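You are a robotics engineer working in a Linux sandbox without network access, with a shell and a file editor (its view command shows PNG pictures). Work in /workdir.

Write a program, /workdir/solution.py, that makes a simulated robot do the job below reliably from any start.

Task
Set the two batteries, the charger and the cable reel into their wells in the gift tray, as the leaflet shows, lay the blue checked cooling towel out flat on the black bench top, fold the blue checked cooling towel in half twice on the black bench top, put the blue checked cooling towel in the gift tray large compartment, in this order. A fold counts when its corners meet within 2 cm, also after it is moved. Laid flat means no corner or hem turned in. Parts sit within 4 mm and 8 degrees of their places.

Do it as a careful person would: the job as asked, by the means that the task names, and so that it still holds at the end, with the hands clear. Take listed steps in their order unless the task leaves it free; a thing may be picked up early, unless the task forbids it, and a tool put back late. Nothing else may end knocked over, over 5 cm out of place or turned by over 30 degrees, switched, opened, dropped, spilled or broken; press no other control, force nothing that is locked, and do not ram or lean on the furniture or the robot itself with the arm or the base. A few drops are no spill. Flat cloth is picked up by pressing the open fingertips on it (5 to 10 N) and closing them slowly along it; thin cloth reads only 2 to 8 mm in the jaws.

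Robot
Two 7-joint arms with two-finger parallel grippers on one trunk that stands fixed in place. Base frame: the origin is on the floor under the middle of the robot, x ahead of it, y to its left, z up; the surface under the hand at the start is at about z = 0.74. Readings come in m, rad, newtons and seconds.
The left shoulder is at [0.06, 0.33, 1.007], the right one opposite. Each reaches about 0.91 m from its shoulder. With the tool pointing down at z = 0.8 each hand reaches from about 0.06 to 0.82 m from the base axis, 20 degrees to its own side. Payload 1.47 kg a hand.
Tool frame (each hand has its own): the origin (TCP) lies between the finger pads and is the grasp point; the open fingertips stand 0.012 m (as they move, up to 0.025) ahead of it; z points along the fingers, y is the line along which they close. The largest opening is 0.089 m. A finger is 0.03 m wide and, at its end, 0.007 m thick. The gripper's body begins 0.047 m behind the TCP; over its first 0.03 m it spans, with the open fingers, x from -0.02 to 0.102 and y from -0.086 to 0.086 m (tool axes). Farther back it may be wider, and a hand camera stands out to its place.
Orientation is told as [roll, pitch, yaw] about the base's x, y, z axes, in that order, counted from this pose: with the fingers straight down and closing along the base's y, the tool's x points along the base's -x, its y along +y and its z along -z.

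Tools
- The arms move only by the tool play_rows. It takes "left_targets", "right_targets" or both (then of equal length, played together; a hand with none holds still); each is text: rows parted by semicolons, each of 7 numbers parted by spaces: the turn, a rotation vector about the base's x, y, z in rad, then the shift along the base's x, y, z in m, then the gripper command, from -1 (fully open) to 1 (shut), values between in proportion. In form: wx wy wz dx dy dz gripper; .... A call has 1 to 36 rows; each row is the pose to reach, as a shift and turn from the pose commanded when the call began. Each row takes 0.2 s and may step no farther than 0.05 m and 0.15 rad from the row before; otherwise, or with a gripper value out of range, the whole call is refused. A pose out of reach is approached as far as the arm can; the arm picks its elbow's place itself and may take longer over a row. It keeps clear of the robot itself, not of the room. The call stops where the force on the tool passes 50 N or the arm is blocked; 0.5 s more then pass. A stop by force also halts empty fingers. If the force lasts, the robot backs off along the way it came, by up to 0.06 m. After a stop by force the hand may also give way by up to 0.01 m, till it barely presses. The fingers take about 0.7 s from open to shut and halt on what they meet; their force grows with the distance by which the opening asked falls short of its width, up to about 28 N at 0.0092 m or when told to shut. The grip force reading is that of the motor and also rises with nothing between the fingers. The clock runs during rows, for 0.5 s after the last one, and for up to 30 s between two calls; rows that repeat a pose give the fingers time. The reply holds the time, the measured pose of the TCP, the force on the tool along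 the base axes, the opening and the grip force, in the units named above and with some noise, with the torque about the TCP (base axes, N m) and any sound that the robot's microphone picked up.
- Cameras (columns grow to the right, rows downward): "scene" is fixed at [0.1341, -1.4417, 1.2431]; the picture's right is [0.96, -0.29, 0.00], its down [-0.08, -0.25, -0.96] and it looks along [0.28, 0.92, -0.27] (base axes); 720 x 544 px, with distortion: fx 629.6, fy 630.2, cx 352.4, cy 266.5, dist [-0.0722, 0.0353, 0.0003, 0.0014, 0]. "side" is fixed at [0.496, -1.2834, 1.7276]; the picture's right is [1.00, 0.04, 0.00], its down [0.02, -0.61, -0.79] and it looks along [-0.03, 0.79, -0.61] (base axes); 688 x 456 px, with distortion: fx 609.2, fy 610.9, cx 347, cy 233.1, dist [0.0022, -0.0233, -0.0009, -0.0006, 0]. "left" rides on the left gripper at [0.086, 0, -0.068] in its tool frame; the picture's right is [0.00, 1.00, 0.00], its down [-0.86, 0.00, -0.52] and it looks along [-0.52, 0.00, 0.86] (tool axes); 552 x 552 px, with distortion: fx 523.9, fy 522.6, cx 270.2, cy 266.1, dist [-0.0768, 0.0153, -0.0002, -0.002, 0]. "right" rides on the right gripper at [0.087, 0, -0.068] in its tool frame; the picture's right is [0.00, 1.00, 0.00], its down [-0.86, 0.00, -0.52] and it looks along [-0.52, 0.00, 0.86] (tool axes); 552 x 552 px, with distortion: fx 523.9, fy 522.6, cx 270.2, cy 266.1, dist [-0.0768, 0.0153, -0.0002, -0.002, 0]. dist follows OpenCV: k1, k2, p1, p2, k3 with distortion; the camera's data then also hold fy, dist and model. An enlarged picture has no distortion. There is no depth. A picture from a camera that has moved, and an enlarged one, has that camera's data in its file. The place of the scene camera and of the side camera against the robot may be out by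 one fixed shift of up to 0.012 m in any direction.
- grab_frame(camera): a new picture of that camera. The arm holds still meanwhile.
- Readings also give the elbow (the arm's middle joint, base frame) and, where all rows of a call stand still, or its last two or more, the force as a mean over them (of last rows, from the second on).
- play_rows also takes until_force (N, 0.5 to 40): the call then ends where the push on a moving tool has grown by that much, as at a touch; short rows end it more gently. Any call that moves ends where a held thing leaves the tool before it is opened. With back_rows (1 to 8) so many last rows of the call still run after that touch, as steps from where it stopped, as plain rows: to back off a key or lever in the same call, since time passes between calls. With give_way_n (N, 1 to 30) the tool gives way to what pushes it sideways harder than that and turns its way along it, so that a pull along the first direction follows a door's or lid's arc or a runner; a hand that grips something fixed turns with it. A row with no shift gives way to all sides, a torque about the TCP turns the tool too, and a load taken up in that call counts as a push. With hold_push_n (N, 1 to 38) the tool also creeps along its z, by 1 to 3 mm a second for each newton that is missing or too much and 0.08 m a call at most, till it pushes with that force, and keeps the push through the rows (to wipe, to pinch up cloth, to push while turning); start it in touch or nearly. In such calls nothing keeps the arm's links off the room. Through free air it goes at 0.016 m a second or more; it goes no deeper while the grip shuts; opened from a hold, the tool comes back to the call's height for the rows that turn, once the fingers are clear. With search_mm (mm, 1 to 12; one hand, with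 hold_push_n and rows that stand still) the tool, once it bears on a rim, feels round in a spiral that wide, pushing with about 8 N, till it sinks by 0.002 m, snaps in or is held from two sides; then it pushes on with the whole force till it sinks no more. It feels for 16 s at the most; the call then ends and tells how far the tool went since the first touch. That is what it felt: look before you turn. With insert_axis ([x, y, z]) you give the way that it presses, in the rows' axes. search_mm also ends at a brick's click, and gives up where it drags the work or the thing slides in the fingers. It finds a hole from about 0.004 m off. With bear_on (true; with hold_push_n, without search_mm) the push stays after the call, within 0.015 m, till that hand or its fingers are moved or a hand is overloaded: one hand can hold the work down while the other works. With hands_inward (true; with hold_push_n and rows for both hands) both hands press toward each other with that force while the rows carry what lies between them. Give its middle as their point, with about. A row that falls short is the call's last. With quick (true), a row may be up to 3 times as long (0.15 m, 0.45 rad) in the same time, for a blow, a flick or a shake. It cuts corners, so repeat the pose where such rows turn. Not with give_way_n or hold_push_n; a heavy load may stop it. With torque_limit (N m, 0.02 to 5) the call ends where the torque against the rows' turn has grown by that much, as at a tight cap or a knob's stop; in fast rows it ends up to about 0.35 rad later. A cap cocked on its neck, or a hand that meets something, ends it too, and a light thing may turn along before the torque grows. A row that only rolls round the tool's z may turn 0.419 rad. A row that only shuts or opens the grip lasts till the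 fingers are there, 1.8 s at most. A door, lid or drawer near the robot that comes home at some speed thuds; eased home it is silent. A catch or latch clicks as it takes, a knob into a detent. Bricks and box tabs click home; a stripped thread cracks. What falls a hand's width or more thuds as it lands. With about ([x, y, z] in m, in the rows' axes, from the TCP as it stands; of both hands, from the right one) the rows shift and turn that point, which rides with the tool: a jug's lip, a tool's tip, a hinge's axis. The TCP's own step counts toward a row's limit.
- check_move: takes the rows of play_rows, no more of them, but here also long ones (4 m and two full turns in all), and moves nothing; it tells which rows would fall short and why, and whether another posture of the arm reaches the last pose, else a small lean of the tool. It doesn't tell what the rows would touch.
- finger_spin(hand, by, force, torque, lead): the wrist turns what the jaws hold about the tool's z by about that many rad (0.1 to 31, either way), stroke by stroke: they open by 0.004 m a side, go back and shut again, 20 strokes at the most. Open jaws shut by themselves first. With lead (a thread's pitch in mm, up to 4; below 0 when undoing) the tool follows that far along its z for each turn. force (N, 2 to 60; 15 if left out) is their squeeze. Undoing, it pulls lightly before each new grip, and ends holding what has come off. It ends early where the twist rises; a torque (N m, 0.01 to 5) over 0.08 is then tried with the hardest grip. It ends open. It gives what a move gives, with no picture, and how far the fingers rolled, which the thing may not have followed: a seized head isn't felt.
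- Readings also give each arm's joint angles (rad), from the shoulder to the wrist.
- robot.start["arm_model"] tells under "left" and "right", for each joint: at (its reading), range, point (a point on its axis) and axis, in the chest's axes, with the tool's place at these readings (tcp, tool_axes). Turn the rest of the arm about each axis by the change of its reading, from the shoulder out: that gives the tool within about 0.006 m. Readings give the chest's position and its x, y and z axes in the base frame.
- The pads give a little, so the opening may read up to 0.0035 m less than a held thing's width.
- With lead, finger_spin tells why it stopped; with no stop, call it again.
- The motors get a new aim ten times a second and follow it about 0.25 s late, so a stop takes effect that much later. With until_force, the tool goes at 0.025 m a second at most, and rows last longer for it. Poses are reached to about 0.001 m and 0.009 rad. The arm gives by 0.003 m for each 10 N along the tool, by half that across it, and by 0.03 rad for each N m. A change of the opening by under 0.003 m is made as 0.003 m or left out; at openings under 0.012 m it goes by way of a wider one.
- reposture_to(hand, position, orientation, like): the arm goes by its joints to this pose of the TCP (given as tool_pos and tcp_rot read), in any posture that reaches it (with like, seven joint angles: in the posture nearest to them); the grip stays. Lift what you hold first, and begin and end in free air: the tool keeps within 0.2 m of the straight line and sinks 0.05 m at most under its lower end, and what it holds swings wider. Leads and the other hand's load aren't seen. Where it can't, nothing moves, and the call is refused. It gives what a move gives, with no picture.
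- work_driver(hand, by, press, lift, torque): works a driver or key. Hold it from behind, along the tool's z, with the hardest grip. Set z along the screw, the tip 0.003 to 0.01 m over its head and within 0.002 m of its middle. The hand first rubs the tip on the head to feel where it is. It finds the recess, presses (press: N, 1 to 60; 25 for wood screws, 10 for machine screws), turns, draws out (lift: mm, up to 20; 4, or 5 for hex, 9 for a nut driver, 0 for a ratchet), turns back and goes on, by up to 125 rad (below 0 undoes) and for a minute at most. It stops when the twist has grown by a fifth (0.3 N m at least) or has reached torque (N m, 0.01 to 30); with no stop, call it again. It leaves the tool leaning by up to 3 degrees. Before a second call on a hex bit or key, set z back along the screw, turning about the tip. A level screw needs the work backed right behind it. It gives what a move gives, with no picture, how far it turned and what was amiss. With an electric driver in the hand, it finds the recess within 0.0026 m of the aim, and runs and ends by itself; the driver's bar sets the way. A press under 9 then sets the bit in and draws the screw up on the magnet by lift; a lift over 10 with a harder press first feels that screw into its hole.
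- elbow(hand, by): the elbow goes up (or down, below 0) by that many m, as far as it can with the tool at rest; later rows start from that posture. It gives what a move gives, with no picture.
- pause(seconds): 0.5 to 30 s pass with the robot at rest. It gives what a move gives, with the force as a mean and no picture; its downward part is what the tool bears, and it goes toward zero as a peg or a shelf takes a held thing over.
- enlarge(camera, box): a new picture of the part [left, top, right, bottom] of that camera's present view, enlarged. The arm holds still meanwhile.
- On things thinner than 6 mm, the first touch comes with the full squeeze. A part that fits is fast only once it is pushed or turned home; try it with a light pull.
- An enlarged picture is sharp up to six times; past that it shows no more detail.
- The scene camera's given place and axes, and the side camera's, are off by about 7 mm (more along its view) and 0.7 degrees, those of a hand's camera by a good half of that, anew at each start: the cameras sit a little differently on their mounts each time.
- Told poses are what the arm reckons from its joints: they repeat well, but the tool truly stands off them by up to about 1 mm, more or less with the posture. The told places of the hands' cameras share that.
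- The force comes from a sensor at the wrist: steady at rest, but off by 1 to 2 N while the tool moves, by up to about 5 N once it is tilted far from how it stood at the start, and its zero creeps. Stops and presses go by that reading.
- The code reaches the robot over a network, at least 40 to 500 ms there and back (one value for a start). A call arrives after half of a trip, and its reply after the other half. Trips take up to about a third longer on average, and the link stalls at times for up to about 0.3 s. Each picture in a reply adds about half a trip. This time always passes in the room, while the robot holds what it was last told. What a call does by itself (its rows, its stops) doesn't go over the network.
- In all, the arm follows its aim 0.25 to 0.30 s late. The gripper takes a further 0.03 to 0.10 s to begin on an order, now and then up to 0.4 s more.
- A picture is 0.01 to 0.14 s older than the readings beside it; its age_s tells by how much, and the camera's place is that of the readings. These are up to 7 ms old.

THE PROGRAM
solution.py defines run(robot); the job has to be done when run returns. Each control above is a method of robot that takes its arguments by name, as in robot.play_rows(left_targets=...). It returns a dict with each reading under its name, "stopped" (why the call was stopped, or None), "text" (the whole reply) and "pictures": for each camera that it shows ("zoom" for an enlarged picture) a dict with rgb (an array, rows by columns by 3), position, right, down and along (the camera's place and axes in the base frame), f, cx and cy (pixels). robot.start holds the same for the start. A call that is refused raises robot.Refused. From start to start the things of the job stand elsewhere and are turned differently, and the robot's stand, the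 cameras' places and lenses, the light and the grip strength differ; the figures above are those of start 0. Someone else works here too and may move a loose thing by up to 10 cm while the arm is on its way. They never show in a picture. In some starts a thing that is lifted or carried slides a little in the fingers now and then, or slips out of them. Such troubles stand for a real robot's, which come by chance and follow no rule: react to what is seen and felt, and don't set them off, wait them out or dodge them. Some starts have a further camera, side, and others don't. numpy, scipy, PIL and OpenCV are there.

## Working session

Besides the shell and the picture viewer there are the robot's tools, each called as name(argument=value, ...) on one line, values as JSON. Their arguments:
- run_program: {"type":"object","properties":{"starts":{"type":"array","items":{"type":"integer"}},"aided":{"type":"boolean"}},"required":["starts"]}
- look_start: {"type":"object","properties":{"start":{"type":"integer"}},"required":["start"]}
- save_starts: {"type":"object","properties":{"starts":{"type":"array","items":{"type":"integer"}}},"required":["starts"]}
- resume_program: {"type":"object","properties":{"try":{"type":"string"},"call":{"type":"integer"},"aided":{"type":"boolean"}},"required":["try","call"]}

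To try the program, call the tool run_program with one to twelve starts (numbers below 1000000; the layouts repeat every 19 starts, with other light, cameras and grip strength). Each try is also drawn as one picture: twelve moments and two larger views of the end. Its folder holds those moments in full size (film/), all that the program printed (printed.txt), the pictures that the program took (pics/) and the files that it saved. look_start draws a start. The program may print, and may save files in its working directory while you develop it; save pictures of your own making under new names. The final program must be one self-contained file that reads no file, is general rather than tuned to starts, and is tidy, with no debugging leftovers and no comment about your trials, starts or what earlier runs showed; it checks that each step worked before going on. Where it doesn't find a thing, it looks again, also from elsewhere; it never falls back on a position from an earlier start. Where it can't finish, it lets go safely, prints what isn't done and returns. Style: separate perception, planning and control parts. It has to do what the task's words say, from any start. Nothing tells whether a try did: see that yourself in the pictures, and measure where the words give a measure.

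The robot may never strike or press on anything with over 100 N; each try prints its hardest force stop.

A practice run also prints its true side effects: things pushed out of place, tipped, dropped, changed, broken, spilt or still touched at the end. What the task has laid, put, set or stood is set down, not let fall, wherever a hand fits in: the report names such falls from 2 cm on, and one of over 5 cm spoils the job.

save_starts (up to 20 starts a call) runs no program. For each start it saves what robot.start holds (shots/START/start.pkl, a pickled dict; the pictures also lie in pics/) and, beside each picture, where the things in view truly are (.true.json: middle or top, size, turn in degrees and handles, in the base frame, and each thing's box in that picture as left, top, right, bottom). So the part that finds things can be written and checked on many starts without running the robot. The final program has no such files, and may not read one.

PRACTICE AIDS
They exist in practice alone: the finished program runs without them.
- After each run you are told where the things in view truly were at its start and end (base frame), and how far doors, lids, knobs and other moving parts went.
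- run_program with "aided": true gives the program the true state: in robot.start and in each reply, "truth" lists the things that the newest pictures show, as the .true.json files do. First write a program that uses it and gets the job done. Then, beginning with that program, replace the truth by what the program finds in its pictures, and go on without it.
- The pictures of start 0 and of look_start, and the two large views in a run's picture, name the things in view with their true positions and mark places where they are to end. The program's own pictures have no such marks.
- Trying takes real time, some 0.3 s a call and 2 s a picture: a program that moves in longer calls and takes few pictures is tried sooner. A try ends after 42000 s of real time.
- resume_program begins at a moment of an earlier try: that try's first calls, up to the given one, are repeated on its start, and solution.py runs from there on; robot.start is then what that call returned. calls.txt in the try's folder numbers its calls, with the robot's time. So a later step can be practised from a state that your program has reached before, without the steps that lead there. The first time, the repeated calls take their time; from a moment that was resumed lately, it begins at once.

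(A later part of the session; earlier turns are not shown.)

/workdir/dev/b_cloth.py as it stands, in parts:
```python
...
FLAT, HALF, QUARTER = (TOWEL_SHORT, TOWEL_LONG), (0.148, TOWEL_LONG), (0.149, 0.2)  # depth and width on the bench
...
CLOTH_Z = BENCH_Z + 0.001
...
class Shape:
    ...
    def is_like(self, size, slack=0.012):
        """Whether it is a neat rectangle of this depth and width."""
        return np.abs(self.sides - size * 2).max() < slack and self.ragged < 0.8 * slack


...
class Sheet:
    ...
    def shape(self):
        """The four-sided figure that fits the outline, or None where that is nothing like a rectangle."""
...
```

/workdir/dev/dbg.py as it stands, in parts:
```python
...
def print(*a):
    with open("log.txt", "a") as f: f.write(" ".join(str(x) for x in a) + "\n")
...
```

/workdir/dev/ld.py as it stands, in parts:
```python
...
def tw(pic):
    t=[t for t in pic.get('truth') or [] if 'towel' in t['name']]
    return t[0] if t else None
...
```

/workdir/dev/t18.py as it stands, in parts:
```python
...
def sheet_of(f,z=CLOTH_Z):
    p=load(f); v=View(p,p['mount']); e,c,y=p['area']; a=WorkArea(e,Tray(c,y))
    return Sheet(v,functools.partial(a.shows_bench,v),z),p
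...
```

```bash
cd /workdir/dev; cat t26.py; python3 t26.py '095_*' 2>&1 | head -120
```

```text
"""t26.py GLOB: corners (NR FR FL NL) through the folding stages, mm, relative to NR of the flat towel (left pair: to NL while half)"""
from ld import *
import re,sys
for d in sorted(glob.glob('/workdir/runs/%s/'%sys.argv[1])):
    L=open(d+'log.txt').read().split('\n'); print('==',d.split('/')[-2]); order=None; last=None
    for l in L:
        m=re.match(r'(survey|in tray|packed) (\d+)',l)
        if l.startswith('== fold_length'): 
            if last is None: continue
            C=last; o=np.argsort(C[:,0]); n=sorted(o[:2],key=lambda k:C[k,1]); f=sorted(o[2:],key=lambda k:C[k,1]); order=[n[0],f[0],f[1],n[1]]; ref=C[order].copy()
            print(' flat z',(1000*C[order,2]-741).round().astype(int),'idx',order[0],order[1]); continue
        if l.startswith(('hover','pinched','feel','slipped','left behind')) and order is not None and len(sys.argv)>2: print('    ',l[:70])
        if not m: continue
        t=tw(load(glob.glob(d+'snap_%03d_*.pkl'%int(m[2]))[0]))
        if not t: continue
        C=last=np.array(t['own_corners'])
        if order is None: continue
        C=C[order]; D=np.linalg.norm(C[:,None]-C,axis=2); f=lambda v:'%4d%4d%3d |'%tuple(np.round(v*1000))
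        z=lambda r:np.array([r[0],r[1],.741])
        if m[1]!='survey': print(' %3s tray '%m[2],*[f(c-z(C[0])) for c in C],'S%.0f'%(D.max()*1000))
        elif D.max()<.12: print(' %3s quart'%m[2],*[f(c-z(ref[0])) for c in C],'S%.0f'%(D.max()*1000))
        elif D[0,1]<.08 and D[2,3]<.08: print(' %3s half '%m[2],*[f(c-z(r)) for c,r in zip(C,ref[[0,0,3,3]])])
        else: print(' %3s other'%m[2]); order=None if D[0,1]<.27 or D[0,3]<.37 else order
== 095_start67
 flat z [ 9  7 13 15] idx 3 2
  49 half    -1  -4  7 |    0   5  9 |   -4   1  6 |   -1   3  6 |
  50 half     2   1  7 |   -2  17  6 |  -36  14 -1 |   -7   8  1 |
  51 half     2   1  7 |   -7  14  4 |  -37   6 -1 |   -7   8  3 |
  52 half     0  -1  5 |    4   0  5 |  -46  -4 -3 |   -7   8  4 |
  53 half     1   0  6 |    4   2  6 |  -14   3  3 |   -7   8  4 |
  56 quart    0   1  6 |    2   5  5 |   10   1 12 |   14  11 15 | S19
  57 quart    0   1  5 |    2   5  4 |    8   0  9 |    7   6 10 | S10
  58 quart    0   1  5 |    2   5  4 |    8   0  9 |    3   4  9 | S9
  62 tray     0   0 10 |    3  -2 10 |   -3  -8 13 |    5  -4 13 | S9
  63 tray     0   0 10 |    3  -2 10 |   -3  -8 13 |    5  -4 13 | S9
== 095_start68
 flat z [ 5 10 10  1] idx 1 0
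  58 half     2   0  2 |   -1  11  7 |    8   1  2 |    1   2  0 |
  59 half     1   0  0 |    5   3  7 |    6   2  2 |    1   2  0 |
  62 quart    0   0  0 |    3   8  6 |    4   4 19 |    2  11 17 | S20
  63 quart    0   0  0 |    2   7  5 |    3  -1 13 |   -6   7  9 | S13
  64 quart    0  -1  0 |    3   7  5 |    5  -2 10 |    3   0 10 | S11
  68 tray     0   0  4 |    5  -4 10 |   -4  -4 16 |    0  -3 16 | S13
  70 tray     0   0  4 |    6  -3  9 |   -2  -4 16 |    1  -3 16 | S13
== 095_start69
 flat z [ 5 12 17  5] idx 3 2
  55 half    -2   0  4 |   -5  -3  6 |    2  -3  7 |   -2   1  3 |
  56 half     0   1  3 |   -3  -5  4 |    4  -1  8 |   -2   1  3 |
  59 quart   -1   2  3 |   -7   3  7 |   12  -1 16 |   11   5 20 | S22
  60 quart   -1   2  3 |   -7   3  6 |    7  -5  3 |   -2  -2 11 | S16
  64 tray     0   0  9 |   -1   2 12 |   -9 -10  8 |   -4  -3 16 | S15
  66 tray     0   0  9 |    0   2 12 |   -7 -12  8 |   -4  -5 15 | S16
== 095_start70
 flat z [ 0 17  6  1] idx 0 1
  65 half     2   2  0 |   -4   3  0 |    1   1  7 |   -1   5  6 |
  66 half     2   2  0 |    1   1  1 |    2   2  5 |    0   5  5 |
  69 quart    2   4  0 |    1   4  1 |    6   5 15 |   11  69  8 | S66
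  70 quart    1   4  0 |    0   4  1 |    4   3  7 |    4   6 14 | S14
  74 tray     0   0  4 |    2  -2  6 |    6 -19 12 |    8 -19 20 | S26
  76 tray     0   0  4 |    3  -2  6 |    5 -20 12 |    8 -18 20 | S25
  79 other
== 095_start71
 flat z [ 0  9 13  0] idx 0 1
  55 half     1  -2  0 |    5  13 11 |    3  -6 12 |    2  -2  0 |
  56 half     0  -2  0 |    7   9  2 |    5  -3  2 |    4  -3  0 |
  60 quart    1   1  0 |    4  18  1 |   10  -6 24 |   -2  18 25 | S34
  61 quart    1   1  0 |   -2  14  1 |    4 -12  5 |  -12   6 12 | S27
  62 quart    1   1  0 |   -2  14  0 |   10 -15  2 |    4  -4  9 | S31
  66 tray     0   0  4 |   12  -2  6 |  -17 -11  9 |   -7  -8 16 | S31
  68 tray     0   0  4 |   11   0  6 |  -16 -13  9 |   -7  -9 16 | S30
== 095_start72
== 095_start73
 flat z [16 18  6  0] idx 2 3
  71 half    -5  -4  5 |   -7   0  5 |   -2  -3  5 |    6   3  0 |
  72 half    -5  -4  4 |   -2  -1  5 |    9   2  6 |    7   3  0 |
  75 quart   -5  -2  3 |   -3   0  5 |    1   2  8 |    1  14 17 | S22
  76 quart   -5  -2  2 |   -3   0  4 |    0   1  5 |   -3   7 15 | S16
  77 quart   -5  -2  2 |   -3   0  4 |    1   0  5 |    2   4 15 | S16
  81 tray     0   0  9 |    3  -2 10 |    2 -28 10 |    6 -30 19 | S32
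  82 tray     0   0  9 |    3  -2 10 |    2 -28 10 |    6 -30 19 | S32
  84 other
== 095_start74
 flat z [ 3  0 17  0] idx 1 0
  55 half     6  -4  2 |    2   7  2 |    0  -5  0 |    5  -7  0 |
  56 half     6  -4  2 |    3   4  3 |    3  -4  0 |    4  -7  0 |
  59 quart    7  -4  3 |   -1   8  4 |   12  16 23 |   25  29 22 | S42
  60 quart    6  -4  2 |   -1   8  4 |   11  -3 15 |    3   7 16 | S20
  61 quart    6  -4  2 |   -1   8  4 |   11  -3 14 |    7   2 17 | S19
  65 tray     0   0  7 |   10   2  7 |    0  -5 18 |    6  -1 20 | S16
  67 tray     0   0  7 |   10   3  7 |    1  -5 18 |    6   0 20 | S16
== 095_start75
 flat z [ 0 10 10  2] idx 1 0
  44 half    -1  -1  0 |   -5   2  1 |    5  -5  2 |    3  -1  0 |
  45 half     4  -2  0 |    2  -1  1 |    7  -3  2 |    3  -1  1 |
  48 quart    4  -1  0 |   -1   2  1 |   11   0  6 |   13  19 18 | S28
  49 quart    4  -1  0 |   -1   2  1 |   10   1  8 |    4   7 10 | S13
  50 quart    4  -1  0 |   -1   2  1 |    9   0  7 |    6   0  9 | S12
  54 tray     0   0  4 |    3   1  5 |   -1  -8 12 |    2  -6 14 | S12
  56 tray     0   0  4 |    3   2  5 |    0  -8 12 |    3  -5 15 | S13
== 095_start76
 flat z [ 0 14  0  0] idx 0 1
  48 half     5   3  0 |   -6   4  5 |    0  -5  6 |    2   2  0 |
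  49 half     5   3  0 |    5   2  5 |    4  -1  7 |    5   2  0 |
  52 quart    5   3  0 |    2   6  6 |    9   7 20 |   40 106  4 | S109
  53 quart    5   3  0 |    1   6  5 |   10   1  3 |  -20  34  9 | S45
  54 quart    5   3  0 |    4   3  5 |   39 -20  0 |   14   0  8 | S42
  55 quart    5   3  0 |    4   3  6 |   35 -17  0 |    9   8  8 | S37
  56 quart    5   3  0 |    4   3  6 |   35 -17  0 |    9   8  8 | S37
  58 half    30 215  6 |   47 193  0 |  254-283  8 |  256-271 28 |
  60 half    19 236  1 |   51 196  2 |  254-283  8 |  257-271 28 |
  65 other
== 095_start77
 flat z [ 7 20  0 11] idx 1 0
  59 half    -1  -4  0 |    6  -3  5 |    4  -8 13 |   -4   0  6 |
  60 half    -1  -4  0 |    4  -5  4 |    3  -1 12 |   -4   0  7 |
  63 quart   -2  -4  0 |    4  -6  4 |   28   1  8 |   17  11 13 | S31
  64 quart   -2  -4  0 |    4  -6  3 |   19  -3  7 |    4   1  6 | S22
  65 quart   -2  -4  0 |    4  -6  2 |   18  -3  7 |    0  -2  7 | S21
  69 tray     0   0  4 |   -2  -5  8 |    0 -20 12 |    9  -5 13 | S22
  70 tray     0   0  4 |   -2  -5  8 |    0 -20 12 |    9  -5 13 | S22
== 095_start78
 flat z [10 16  9  1] idx 1 0
  44 half     0  -5  8 |   -8   0  5 |    6  -1  1 |    1  -2  0 |
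  45 half     3  -8  5 |   -1  -5  5 |    7  -1  1 |    1  -2  0 |
  48 quart    2  -5  7 |   -8   5  2 |   11 -11 14 |    8   8 13 | S28
  49 quart    2  -6  6 |   -8   4  2 |    9 -13 10 |   -1   0  7 | S25
  50 quart    2  -6  5 |   -8   4  2 |    9 -13  8 |    3  -7  7 | S25
  54 tray     0   0 14 |    9   5 15 |  -12  -6 15 |   -6  -3 14 | S24
  56 tray     0   0  9 |    9   6  7 |   -9 -10 13 |   -3  -6 14 | S25
```

```bash
cd /workdir/dev; cat sum.sh; for s in 70 73; do echo "=== $s"; awk '/== lap 1/{f=1} f' ../runs/095_start$s/log.txt | grep -v -E "touch|span|press|slid|hover|pinched" | cut -c1-170 | sed -E 's/\[\[.*\]\]/C/' | head -60; done
```

```text
#!/bin/bash
# one line per start
for d in /workdir/runs/$1; do echo -n "$(basename $d | cut -c10-): "; sed -n '/^edge/,$p' $d/log.txt | awk '/^first/{printf "%s ",($2=="True"?"cor":"tip")} /^on top/{gsub(/[()]/,""); printf "%s ",($3>$4?"":"BEN")} /^< lay_out/{printf "LAY "} /^< lay_tri/{printf "tri "} /^slipped/{printf "slip "} /^< shake/{printf "SHAKE "} /^survey/{printf "%d ",$5*100} /^== fold_l/{printf "F1 "} /^== fold_a/{printf "F2 "} /^== tow/{printf "TOW "} /^left beh/{printf "lb "} /^== lap [1-9]/{printf "| "} /^feel/{printf "%s ",$0} /^in tray/{printf "S%s ",$NF} /^CRASH/{printf "CRASH "} /^END/{printf "t%d",$3} END{print ""}' | tr -s ' '; done
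=== 70
== lap 1
< shake_out snap 78 t 1460 real 3563 None
survey 79 call 642 0.287 None C 0.290 
first True
< trail snap 81 t 1519 real 3709 None
second 81 ((1.185 0.347) (1.169 0.263) (0.605 0.268) (0.405 0.325)) C 0.400 
on top (0.957 1.368)
< lay_triangle snap 83 t 1576 real 3972 True
second 83 ((1.037 0.399) (0.826 0.271)) C 0.490 
survey 84 call 702 0.508 None C 0.500 
first True
< trail snap 86 t 1643 real 4150 None
second 86 ((1.245 0.347) (0.756 0.269) (0.642 0.398) (0.577 0.435)) C 0.490 
< lay_triangle snap 88 t 1699 real 4439 True
second 88 ((0.441 0.420)) C 0.400 
survey 89 call 758 0.404 None C 0.400 
first False
< trail snap 91 t 1769 real 4657 None
survey 91 call 781 0.358 None C 0.360 
first False
< trail snap 93 t 1817 real 4789 None
survey 94 call 807 0.445 None C 0.440 
first True
< trail snap 96 t 1870 real 4956 None
second 96 ((1.177 0.442) (0.632 0.289)) C 0.530 
< lay_triangle snap 98 t 1921 real 5208 True
second 98 ((1.310 0.354) (1.269 0.230)) C 0.570 
on top (2.617 0.244)
< lay_out snap 100 t 1980 real 5456 True
END 1991.300 5462.753
=== 73
== lap 1
< shake_out snap 84 t 1096 real 3097 None
survey 84 call 630 0.283 None C 0.280 
first True
< trail snap 86 t 1140 real 3223 None
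second 86 ((0.586 0.269) (0.460 0.283)) C 0.520 
< lay_triangle snap 88 t 1180 real 3407 False
survey 88 call 681 0.405 None C 0.410 
first True
< trail snap 90 t 1232 real 3551 None
second 90 ((1.252 0.281) (0.936 0.374) (0.575 0.337) (0.359 0.310)) C 0.370 
< lay_triangle snap 92 t 1272 real 3723 True
second 92 () C 0.590 
survey 93 call 739 0.621 None C 0.620 
first True
< trail snap 95 t 1327 real 3864 None
second 95 ((0.392 0.466)) C 0.390 
< lay_triangle snap 97 t 1363 real 4009 True
second 97 () C 0.540 
survey 98 call 794 0.553 None C 0.550 
first True
< trail snap 100 t 1417 real 4132 None
second 100 ((0.875 0.464)) C 0.400 
< lay_triangle snap 102 t 1459 real 4328 True
second 102 ((1.122 0.267)) C 0.550 
survey 103 call 848 0.561 None C 0.560 
first True
< trail snap 105 t 1513 real 4494 None
second 105 ((0.423 0.446)) C 0.580 
< lay_triangle snap 107 t 1552 real 4669 True
second 107 ((1.287 0.373)) C 0.600 
on top (2.867 0.613)
< lay_out snap 109 t 1597 real 4915 True
survey 109 call 920 0.994 ([292. 392. 296. 395.] 5 (15 4 10 6)) C 0.980 
survey 110 call 941 1.001 ([292. 393. 298. 397.] 5 (16 3 6 6)) C 0.990 
survey 111 call 954 1.002 ([292. 393. 298. 396.] 3 (16 4 7 6)) C 0.990 
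STOP stopped in row 3 (left hand): the held thing left the tool; the commanded pose is now the measured one 1725.800 [0.345 0.348 1.11 ] [ 0.344 -0.028  1.109]
slipped 0.000 3.200
survey 114 call 995 0.196 None C 0.200 
first False
< trail snap 116 t 1782 real 5409 None
END 1788.200 5418.706
```

```bash
cd /workdir/dev; for s in 67 68 69 70 71 72 73 74 75 76 77 78; do echo "$s: $(grep -c '< lay_out' ../runs/095_start$s/log.txt) lays; $(grep -c '< trail' ../runs/095_start$s/log.txt) trails; $(grep -E '^edge' ../runs/095_start$s/log.txt) ; parts done $(grep '< try_to_set' ../runs/095_start$s/log.txt | tail -1 | grep -o 't [0-9]* real [0-9]*'); lastlay $(awk '/== fold_length/{exit} 1' ../runs/095_start$s/log.txt | grep '< lay_out' | tail -1 | grep -o 't [0-9]* real [0-9]*'); $(grep END ../runs/095_start$s/log.txt)"; done
```

```text
67: 1 lays; 2 trails; edge 0.266 0.232 call 123 ; parts done t 200 real 207; lastlay t 446 real 1237; END 872.500 2582.528
68: 1 lays; 1 trails; edge 0.316 0.194 call 153 ; parts done t 264 real 253; lastlay t 410 real 773; END 765.200 1891.306
69: 3 lays; 1 trails; edge 0.318 0.192 call 124 ; parts done t 234 real 240; lastlay t 700 real 1790; END 1082.000 2874.124
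70: 5 lays; 6 trails; edge 0.268 0.230 call 144 ; parts done t 286 real 289; lastlay t 979 real 2347; END 1991.300 5462.753
71: 1 lays; 1 trails; edge 0.316 0.194 call 154 ; parts done t 235 real 260; lastlay t 430 real 1029; END 768.800 2378.837
72: 13 lays; 1 trails; edge 0.264 0.233 call 147 ; parts done t 235 real 241; lastlay t 2512 real 5519; END 2522.900 5526.098
73: 3 lays; 11 trails; edge 0.214 0.161 call 173 ; parts done t 234 real 237; lastlay t 753 real 2053; END 1788.200 5418.706
74: 3 lays; 1 trails; edge 0.218 0.245 call 126 ; parts done t 192 real 202; lastlay t 558 real 1405; END 900.800 2588.821
75: 1 lays; 1 trails; edge 0.314 0.030 call 127 ; parts done t 246 real 252; lastlay t 377 real 615; END 755.600 1855.641
76: 7 lays; 5 trails; edge 0.216 0.210 call 126 ; parts done t 212 real 227; lastlay t 392 real 823; END 1944.600 5493.381
77: 1 lays; 4 trails; edge 0.364 0.126 call 145 ; parts done t 226 real 230; lastlay t 602 real 1594; END 902.800 2556.249
78: 1 lays; 1 trails; edge 0.364 0.126 call 121 ; parts done t 181 real 189; lastlay t 310 real 641; END 624.900 1613.389
```

```bash
cd /workdir/dev; cat t31.py | head -40; for s in 71 77 78; do echo "=== $s"; awk '/== fold_length/{f=1} f' ../runs/095_start$s/log.txt | grep -E "^align|^survey|^pinched|left beh|^feel|^==" | cut -c1-190 | head -24; done
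```

```text
"""HALF stage: measured showing vs truth (lower - top along [into cloth x, into cloth y])"""
from t18 import sheet_of
from env import *
import re
mm = lambda v: (np.asarray(v) * 1000).round().astype(int)
rows=[]
for d in sorted(sum((glob.glob('/workdir/runs/%s/'%g) for g in sys.argv[1:]),[])):
    L=open(d+'log.txt').read().split('\n'); last=None; on=False
    for l in L:
        m=re.match(r'survey (\d+)',l)
        if l.startswith('== fold_length'):
            if last is None: continue
            sh,p=sheet_of(glob.glob(d+'snap_%03d_*.pkl'%last)[0],CLOTH_Z)
            if not sh.shape or not sh.shape.is_like(FLAT,.016): on=False; continue
            ph=sh.corner_phases(); C=np.array(tw(p)['own_corners']); o=np.argsort(C[:,0]); n=sorted(o[:2],key=lambda k:C[k,1]); f=sorted(o[2:],key=lambda k:C[k,1]); order=[n[0],f[0],f[1],n[1]]; on=True; continue
        if l.startswith(('== fold_across','== lap')): on=False
        if not m: continue
        last=int(m[1])
        if not on: continue
        s,p=sheet_of(glob.glob(d+'snap_%03d_*.pkl'%last)[0],BENCH_Z+.003)
        if not s.shape or not s.shape.is_like(HALF,.035): continue
        C=np.array(tw(p)['own_corners'])[order]
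        nr,_,_,nl=s.shape.corners; right,_,left,_=s.shape.sides-.145
        out=[]
        for (top,outer),lo,up,e,w in ((s.stack_at(nl,ph[2][::-1],1,2,left),3,2,1,left),(s.stack_at(nr,ph[1][::-1],0,2,right),0,1,0,right)):
            E=outer.edges[[e,1-e]]
            show=E@(outer.p-top.p); true=E@(C[lo,:2]-C[up,:2])
            out.append('show %4d%4d true %4d%4d z%3d%3d w%3d sc%.1f'%(*mm(show),*mm(true),*mm(C[[lo,up],2]-.741),mm(w),top.score)); rows.append((*show,*true,w,top.score,C[up,2]-.741,lo))
        print(d.split('/')[-2][:3],d.split('start')[-1][:-1],last,' | '.join(out))
pickle.dump(np.array(rows),open('/tmp/rows.pkl','wb'))
=== 71
== fold_lengthwise call 277
pinched 2.100
pinched 2.300
survey 55 call 310 0.504 ([147. 399. 147. 393.] 5 (4 1 0 1)) 01:4,15,11 z11 23:-1,4,-12 z12
align ([4 0] 1.349 show [1 2]) ([9 0] 1.439 show [ 7 -1])
survey 56 call 324 0.504 ([146. 397. 148. 395.] 3 (3 0 1 5)) 01:7,11,2 z2 23:-1,0,-2 z2
align ([ 4 -2] 1.396 show [ 2 -1]) ([4 0] 1.426 show [ 0 -2])
== fold_across call 324
pinched 4.400
left behind 58
pinched 3.700
survey 60 call 353 0.258 ([151. 192. 150. 202.] 8 (2 0 1 1)) -2,-7,0 1,10,1 7,-14,24 -5,10,25 SPREAD 34
survey 61 call 378 0.266 ([161. 200. 143. 212.] 3 (16 8 0 0)) 3,-1,0 0,12,1 6,-14,5 -10,4,12 SPREAD 27
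align ([16 -9] 1.436 show [  0 -18])
survey 62 call 387 0.261 ([152. 199. 144. 211.] 2 (11 2 0 0)) -2,2,0 -5,15,0 7,-14,2 1,-3,9 SPREAD 31
align ([-1  2] 1.409 show [ -3 -11])
feel [3.761 5.061 4.061]
== tow [0.494 0.186] 0.961
pinched 6.900
=== 77
== fold_lengthwise call 358
pinched 2.000
pinched 2.500
survey 59 call 391 0.501 ([146. 399. 146. 395.] 5 (1 5 2 7)) 01:-7,-1,-5 z5 23:8,-8,7 z13
align ([4 0] 1.468 show [-1  1]) ([4 0] 1.433 show [-1 -2])
survey 60 call 405 0.502 ([147. 398. 146. 394.] 4 (2 4 0 4)) 01:-5,1,-4 z4 23:7,-1,5 z12
align ([4 0] 1.457 show [ 0 -3]) ([0 1] 1.426 show [-4 -1])
== fold_across call 405
pinched 10.400
survey 63 call 425 0.265 ([146. 207. 153. 202.] 2 (1 2 2 0)) -8,-7,4 -14,-5,0 5,11,13 16,1,8 SPREAD 31
survey 64 call 450 0.252 ([146. 203. 147. 194.] 3 (0 2 2 0)) -2,-3,3 -8,-1,0 -2,4,6 13,0,7 SPREAD 22
align ([-3 -7] 1.318 show [-6 -9])
survey 65 call 459 0.252 ([146. 202. 149. 192.] 2 (0 2 1 1)) -1,-2,2 -7,0,0 -5,2,7 13,1,7 SPREAD 21
align ([ 2 -4] 1.394 show [-3 -5])
feel [5.361 6.061 4.561]
== tow [0.548 0.132] 0.955
pinched 12.000
=== 78
== fold_lengthwise call 218
pinched 1.700
pinched 2.000
survey 44 call 250 0.505 ([145. 397. 148. 398.] 4 (4 3 1 3)) 01:8,-5,3 z8 23:5,1,1 z1
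align ([4 0] 1.448 show [ 1 -2]) ([ 8 -5] 1.437 show [ 2 -6])
survey 45 call 264 0.504 ([144. 398. 148. 398.] 2 (3 1 1 3)) 01:4,-3,0 z5 23:6,1,1 z1
align ([4 0] 1.460 show [ 3 -3]) ([4 0] 1.444 show [ 1 -2])
== fold_across call 264
pinched 4.100
survey 48 call 284 0.258 ([153. 192. 147. 208.] 3 (12 2 1 0)) -11,6,2 -1,-4,7 5,9,13 8,-10,14 SPREAD 28
survey 49 call 309 0.254 ([150. 195. 145. 206.] 2 (12 0 1 0)) -9,8,2 2,-2,6 -2,4,7 8,-9,10 SPREAD 25
align ([ 4 -8] 1.439 show [ -6 -15])
survey 50 call 318 0.255 ([155. 194. 143. 204.] 2 (13 0 0 0)) -10,9,2 1,-1,5 2,-2,7 7,-8,8 SPREAD 25
align ([ 0 -1] 1.427 show [-9 -8])
feel [3.661 4.561 3.361]
== tow [0.536 0.118] 0.973
pinched 4.900
```

```bash
cd /workdir/dev; python3 t31.py '095_*' ; cat t16.py; python3 t16.py 2 500 0.06 095s71:55/1 095s71:56/1
```

```text
095 67 49 show    1  -2 true    3  -2 z  6  6 w  3 sc1.5 | show   -1  -5 true   -1  -9 z  7  9 w  3 sc1.4
095 67 50 show  -28  -1 true   29   8 z  1 -1 w 18 sc1.4 | show   34 -16 true    2 -16 z  7  6 w-27 sc0.6
095 67 51 show  -27  -1 true   30   0 z  3 -1 w 15 sc1.4 | show    4 -13 true    8 -14 z  7  4 w-18 sc1.3
095 67 52 show    2   0 true   40  -8 z  4 -3 w  7 sc1.5 | show    0   1 true   -4  -1 z  5  5 w -5 sc1.4
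095 67 53 show    2  -3 true    7  -5 z  4  3 w -5 sc1.4 | show   -2   0 true   -3  -2 z  6  6 w  0 sc1.4
095 68 58 show   -6   0 true   -7  -1 z  0  2 w  4 sc1.3 | show    2  -7 true    3 -11 z  2  7 w  1 sc1.3
095 68 59 show   -5   1 true   -5   0 z  0  2 w  3 sc1.3 | show   -4  -1 true   -4  -3 z  0  7 w  2 sc1.3
095 69 55 show   -1   0 true   -4  -4 z  3  7 w  1 sc1.4 | show    1   2 true    3   3 z  4  6 w  2 sc1.4
095 69 56 show   -2  -1 true   -6  -2 z  3  8 w  1 sc1.4 | show    1   1 true    3   6 z  3  4 w  3 sc1.4
095 70 65 show    1   1 true   -2  -4 z  6  7 w  3 sc1.5 | show    2  -2 true    6  -1 z  0  0 w  2 sc1.5
095 70 66 show    0   2 true   -2  -3 z  5  5 w  3 sc1.5 | show    0   0 true    1   1 z  0  1 w  1 sc1.4
095 71 55 show    2   1 true   -1  -4 z  0 12 w  2 sc1.3 | show    7  -1 true   -4 -15 z  0 11 w  2 sc1.4
095 71 56 show   -1   2 true   -1   0 z  0  2 w  3 sc1.4 | show    0  -2 true   -7 -11 z  0  2 w  1 sc1.4
095 73 71 show    2  -7 true    8  -6 z  0  5 w  4 sc1.4 | show    0   0 true    2  -4 z  5  5 w  3 sc1.5
095 73 72 show    0   1 true   -2  -1 z  0  6 w  2 sc1.4 | show    0   0 true   -3  -3 z  4  5 w  2 sc1.5
095 74 55 show    0   0 true    5   2 z  0  0 w  6 sc1.4 | show    4  -2 true    4 -11 z  2  2 w -2 sc1.4
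095 74 56 show    0   1 true    1   3 z  0  0 w  3 sc1.5 | show    2  -2 true    3  -8 z  2  3 w  0 sc1.4
095 75 44 show    1   1 true   -2  -4 z  0  2 w  4 sc1.5 | show    1   0 true    4  -3 z  0  1 w  0 sc1.4
095 75 45 show   -1   1 true   -4  -2 z  1  2 w  4 sc1.5 | show    0   0 true    2  -1 z  0  1 w  0 sc1.5
095 76 48 show    3   3 true    2  -7 z  0  6 w  1 sc1.4 | show    2  -1 true   11  -1 z  0  5 w  3 sc1.4
095 76 49 show    1   1 true    1  -3 z  0  7 w  3 sc1.4 | show    2   1 true    0   1 z  0  5 w  1 sc1.4
095 77 59 show    1  -1 true   -8  -8 z  6 13 w  1 sc1.5 | show   -1  -2 true   -7  -1 z  0  5 w  1 sc1.4
095 77 60 show   -3   0 true   -7  -1 z  7 12 w  1 sc1.5 | show   -4  -1 true   -5   1 z  0  4 w  2 sc1.4
095 78 44 show   -2   1 true   -5   1 z  0  1 w  3 sc1.4 | show    2  -6 true    8  -5 z  8  5 w  0 sc1.4
095 78 45 show   -3   3 true   -6   1 z  0  1 w  3 sc1.5 | show    1  -2 true    4  -3 z  5  5 w -1 sc1.4
"""t16.py COLS SIZE HALF run:snaps  -> plan view round the towel (x up, y left), true corners marked"""
from env import *
ims=[];lab=[]; half=float(sys.argv[3])
for a in sys.argv[4:]:
    run,nums=a.split(':'); r,s=run.split('s')
    for n in nums.split(','):
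        n,_,k=n.partition('/')
        p=load(glob.glob('/workdir/runs/%s_start%s/snap_%03d_*.pkl'%(r,s,int(n)))[0]); v=View(p,p['mount']); t=tw(p)
        C=np.array(t['own_corners']); c=C[[int(q) for q in k]].mean(0) if k else np.array(t['centre'])
        N=int(sys.argv[2]); g=(np.arange(N)-N/2)*2*half/N; X,Y=np.meshgrid(c[0]-g,c[1]-g,indexing='ij')
        im=np.clip(v.sample(np.dstack([X,Y,np.full(X.shape,.745)]))[...,::-1],0,255).astype(np.uint8).copy()
        for i,q in enumerate(v.on_level(v.pixels(C),.745)):
            q=tuple(int(u) for u in ((c[:2]-q)*N/2/half+N/2)[::-1]); cv2.circle(im,q,3,(0,0,255),1); cv2.putText(im,'%d'%i,(q[0]+3,q[1]+12),0,.4,(0,255,255),1)
        ims.append(im); lab.append('%s:%s'%(run,n))
mont('/workdir/v/a.jpg',ims,int(sys.argv[1]),int(sys.argv[2]),labels=lab)
```

View /workdir/v/a.jpg

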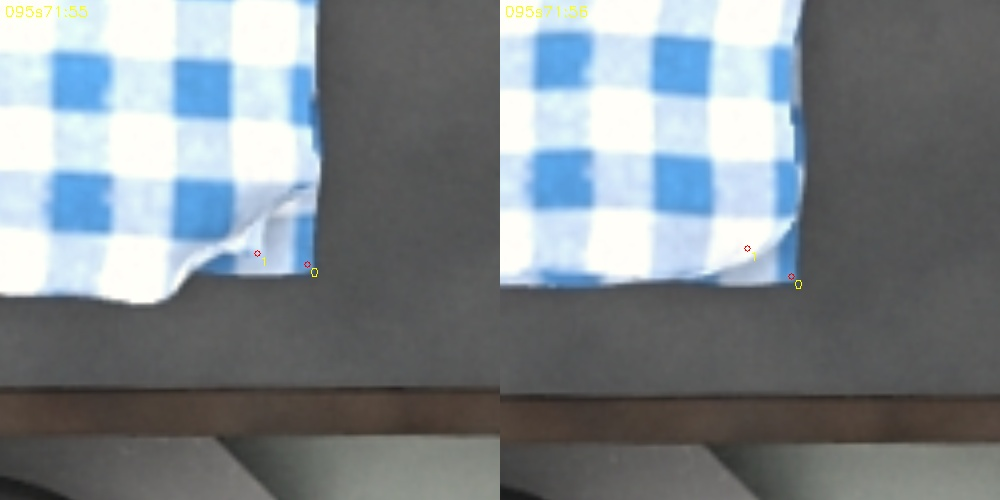

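```bash
cd /workdir/dev; awk '/== fold_length/{f=1} f' ../runs/095_start67/log.txt | cut -c1-200 | head -32; python3 t16.py 3 420 0.22 095s67:49 095s67:50 095s67:52
```

```text
== fold_lengthwise call 294
hover left 47 [0.589 0.436] [ 1.108 -3.713] 9.570 1.098
hover right 48 [0.596 0.043] [-6.684 -0.5  ] 1.492 1.222
  touch 0.800 2.020 4.970 44.326
  touch 1.480 1.825 5.420 30.076
  touch 2.228 2.033 5.330 -1.573
pinched 1.900
  touch 0.800 0.837 5.000 47.948
  touch 1.480 1.140 6.410 16.537
  touch 1.837 1.044 6.270 -0.577
pinched 1.900
survey 49 call 327 0.509 ([148. 399. 148. 397.] 1 (3 0 1 2)) 23:-1,-9,-2 z9 01:-3,-2,0 z6
align ([4 0] 1.474 show [-2  1]) ([ 4 -5] 1.381 show [-1 -5])
  press (3.712 [-0.78 -0.66  2.32]) (3.289 [-0.08 -0.18  1.77])
  slid (3.067 [ 2.  -2.7  6.7]) (3.672 [1.2 1.7 3.6])
STOP stopped in row 3 (left hand): the held thing left the tool; the commanded pose is now the measured one 594.200 [0.313 0.414 0.817] [0.321 0.05  0.819]
survey 50 call 341 0.485 ([118. 397. 163. 407.] 7 (4 5 5 11)) 23:4,-16,1 z7 01:-29,6,-2 z1
align ([  0 -13] 1.446 show [ -1 -28]) ([ 37 -13] 0.640 show [ 34 -16])
  press (3.572 [-0.96 -0.81  2.91]) (3.512 [ 0.09 -0.15  2.  ])
  slid (3.572 [ 0.7 -2.6  5. ]) (3.972 [0.9 0.6 1.9])
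survey 51 call 355 0.490 ([127. 394. 160. 397.] 6 (6 3 1 8)) 23:9,-13,3 z7 01:-30,-2,-4 z3
align ([-7 -6] 1.436 show [ -1 -27]) ([ 11 -12] 1.344 show [  4 -13])
  press (3.700 [-0.68 -0.54  2.47]) (3.486 [-0.05 -0.13  1.91])
  slid (3.770 [ 0.5 -1.4  1.8]) (4.173 [0.8 0.5 2. ])
survey 52 call 369 0.500 ([140. 396. 152. 394.] 7 (1 0 0 12)) 23:-4,-1,0 z5 01:-39,-12,-7 z4
align ([31  3] 1.452 show [0 2]) ([4 2] 1.379 show [0 1])
  press (3.991 [-0.41 -0.75  2.89])
  slid (3.168 [ 0.6 -1.2  5.4])
survey 53 call 382 0.487 ([145. 391. 140. 397.] 7 (5 0 0 8)) 23:-3,-2,0 z6 01:-7,-5,-1 z4
align ([ 4 -5] 1.388 show [-3  2]) ([4 0] 1.398 show [-2  0])
== fold_across call 382
hover left 54 [0.335 0.435] [0. 0.] 0.000 0.000
```

View /workdir/v/a.jpg

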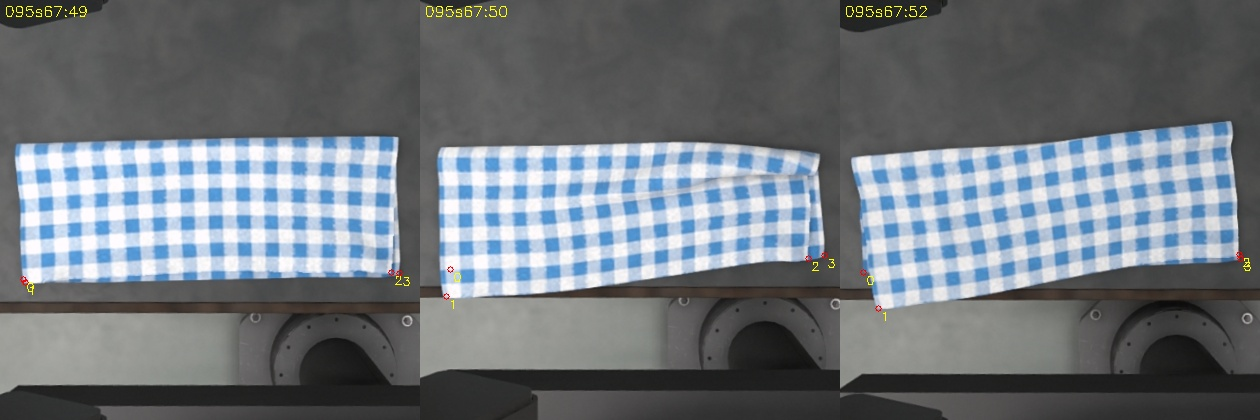

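```bash
cd /workdir/dev; cat > t35.py <<'E'
"""flat stage: per lay, blunt of each corner through the smoothing laps, with the true tip's inset and height"""
from t18 import sheet_of
from env import *
import re
for d in sorted(sum((glob.glob('/workdir/runs/%s/'%g) for g in sys.argv[1:]),[])):
    L=open(d+'log.txt').read().split('\n'); seq=None; seqs=[]
    for l in L:
        if l.startswith('< lay_out'): seq=[]; seqs.append(seq)
        elif l.startswith(('== fold','first','< trail')): 
            if seq is not None and l.startswith('== fold'): seq.append('ACC')
            seq=None
        m=re.match(r'survey (\d+)',l)
        if m and seq is not None: seq.append(int(m[1]))
    for seq in seqs:
        rows=[[] for _ in range(4)]; ok=True
        for n in seq:
            if n=='ACC': continue
            s,p=sheet_of(glob.glob(d+'snap_%03d_*.pkl'%n)[0],CLOTH_Z)
            if not s.shape or not s.shape.is_like(FLAT,.03): ok=False; break
            C=np.array(tw(p)['own_corners'])
            for k,c in enumerate(s.shape.corners):
                t=C[np.argmin(np.linalg.norm(C[:,:2]-c.p,axis=1))]
                rows[k].append((round(c.blunt*1000),round((t[:2]-c.p)@c.inward*1000),round(t[2]*1000-741)))
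        if not ok or not rows[0]: continue
        out=['%s %s'%(nm,'>'.join('%d(%d,z%d)'%v for v in r)) for nm,r in zip(('NR','FR','FL','NL'),rows) if max(v[0] for v in r)>=10]
        print(d.split('/')[-2][1:3]+'s'+d.split('start')[-1][:-1],'ACC' if 'ACC' in seq else '   ',' | '.join(out))
E
timeout 570 python3 t35.py '094_*' '095_*'
```

```text
94s50 ACC NR 11(12,z5)>6(6,z5) | FL 12(19,z10)>5(9,z11)
94s51 ACC NR 10(11,z0)>5(5,z0)
94s53 ACC FR 15(16,z9)>8(10,z1)
94s53 ACC FR 17(18,z9)>10(11,z1)
94s53     FR 15(18,z8) | NL 14(16,z3)
94s54 ACC 
94s55     FR 10(16,z11)>4(5,z11)>3(4,z11) | NL 16(36,z0)>18(41,z3)>19(43,z3)
94s55 ACC FL 18(36,z13)>5(14,z18)
94s56 ACC 
94s56 ACC NL 12(17,z16)>6(9,z10)
94s57     NR 12(15,z0)>12(17,z0)>12(17,z0)
94s57     FR 13(17,z8)>7(9,z9)>7(9,z9) | NL 11(24,z0)>11(23,z0)>11(24,z0)
94s57 ACC FL 20(37,z7)>10(19,z18)
94s58 ACC FL 18(29,z17)>2(9,z14)
94s60 ACC 
94s61 ACC 
94s61 ACC FR 11(18,z10)>4(7,z11)
95s67 ACC NL 13(24,z18)>5(13,z15)
95s68 ACC NR 10(11,z5)>4(5,z5)
95s69     NR 12(12,z0)>2(3,z6)>2(2,z6) | FR 13(14,z3)>8(8,z1)>8(8,z1) | NL 25(23,z0)>23(22,z0)>22(21,z0)
95s69 ACC FL 24(48,z11)>9(16,z17)
95s70     NR 11(18,z0)>11(22,z0)>11(23,z0) | FL 19(26,z17)>4(6,z11)>4(7,z11)
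95s70     FR 21(36,z5)>12(20,z17)>12(20,z17) | NL 7(6,z0)>10(9,z0)>10(8,z0)
95s70     NR 14(25,z0)>17(29,z0)>17(29,z0) | FL 20(26,z16)>7(9,z9)>7(9,z9)
95s70 ACC FR 21(34,z15)>7(13,z17)>7(14,z17) | NL 7(7,z4)>11(9,z0)>10(9,z1)
95s71 ACC 
95s72     NR 21(42,z0)>21(44,z0)>22(44,z0)
95s72     FR 32(62,z1)>25(50,z20)>24(45,z25)
95s72     NR 15(25,z0)>18(28,z0)>17(27,z0) | FL 13(16,z10)>9(11,z1)>9(11,z1)
95s72     FR 20(33,z2)>12(26,z10)>11(20,z18) | NL 9(13,z8)>10(11,z6)>10(11,z6)
95s72     NR 14(25,z0)>16(28,z0)>16(29,z0) | FL 12(16,z11)>8(10,z2)>8(10,z2)
95s72     NR 21(43,z0)>23(45,z0)>23(44,z0) | FL 11(15,z11)>8(10,z2)>8(10,z2)
95s72     FR 25(50,z7)>15(25,z24)>13(21,z24)
95s72     NR 24(44,z0)>25(48,z1)>25(48,z1) | FL 12(16,z12)>7(8,z1)>7(8,z1)
95s72     FR 22(44,z7)>12(21,z23)>11(19,z23)
95s72     NR 14(26,z0)>15(27,z0)>16(29,z0) | FL 12(16,z10)>8(9,z1)>7(9,z1)
95s72     FR 19(32,z2)>12(26,z10)>11(19,z18)
95s73     NR 14(24,z0)>14(25,z0)>14(25,z0)
95s73 ACC FR 21(37,z14)>8(15,z18)
95s74     NL 10(21,z0)>11(21,z0)>11(22,z0)
95s74 ACC FL 19(36,z5)>9(18,z17)
95s75 ACC FL 10(18,z10)>5(9,z10)
95s76 ACC FR 21(39,z18)>1(3,z14)
95s76     
95s76     NR 9(10,z11)>17(13,z0)>15(11,z0)
95s76     FR 16(17,z9)>10(10,z2)>10(10,z2) | NL 13(17,z6)>11(15,z1)>11(15,z1)
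95s76     NR 10(12,z9)
95s77 ACC FL 12(17,z10)>7(9,z0)
95s78 ACC 
```

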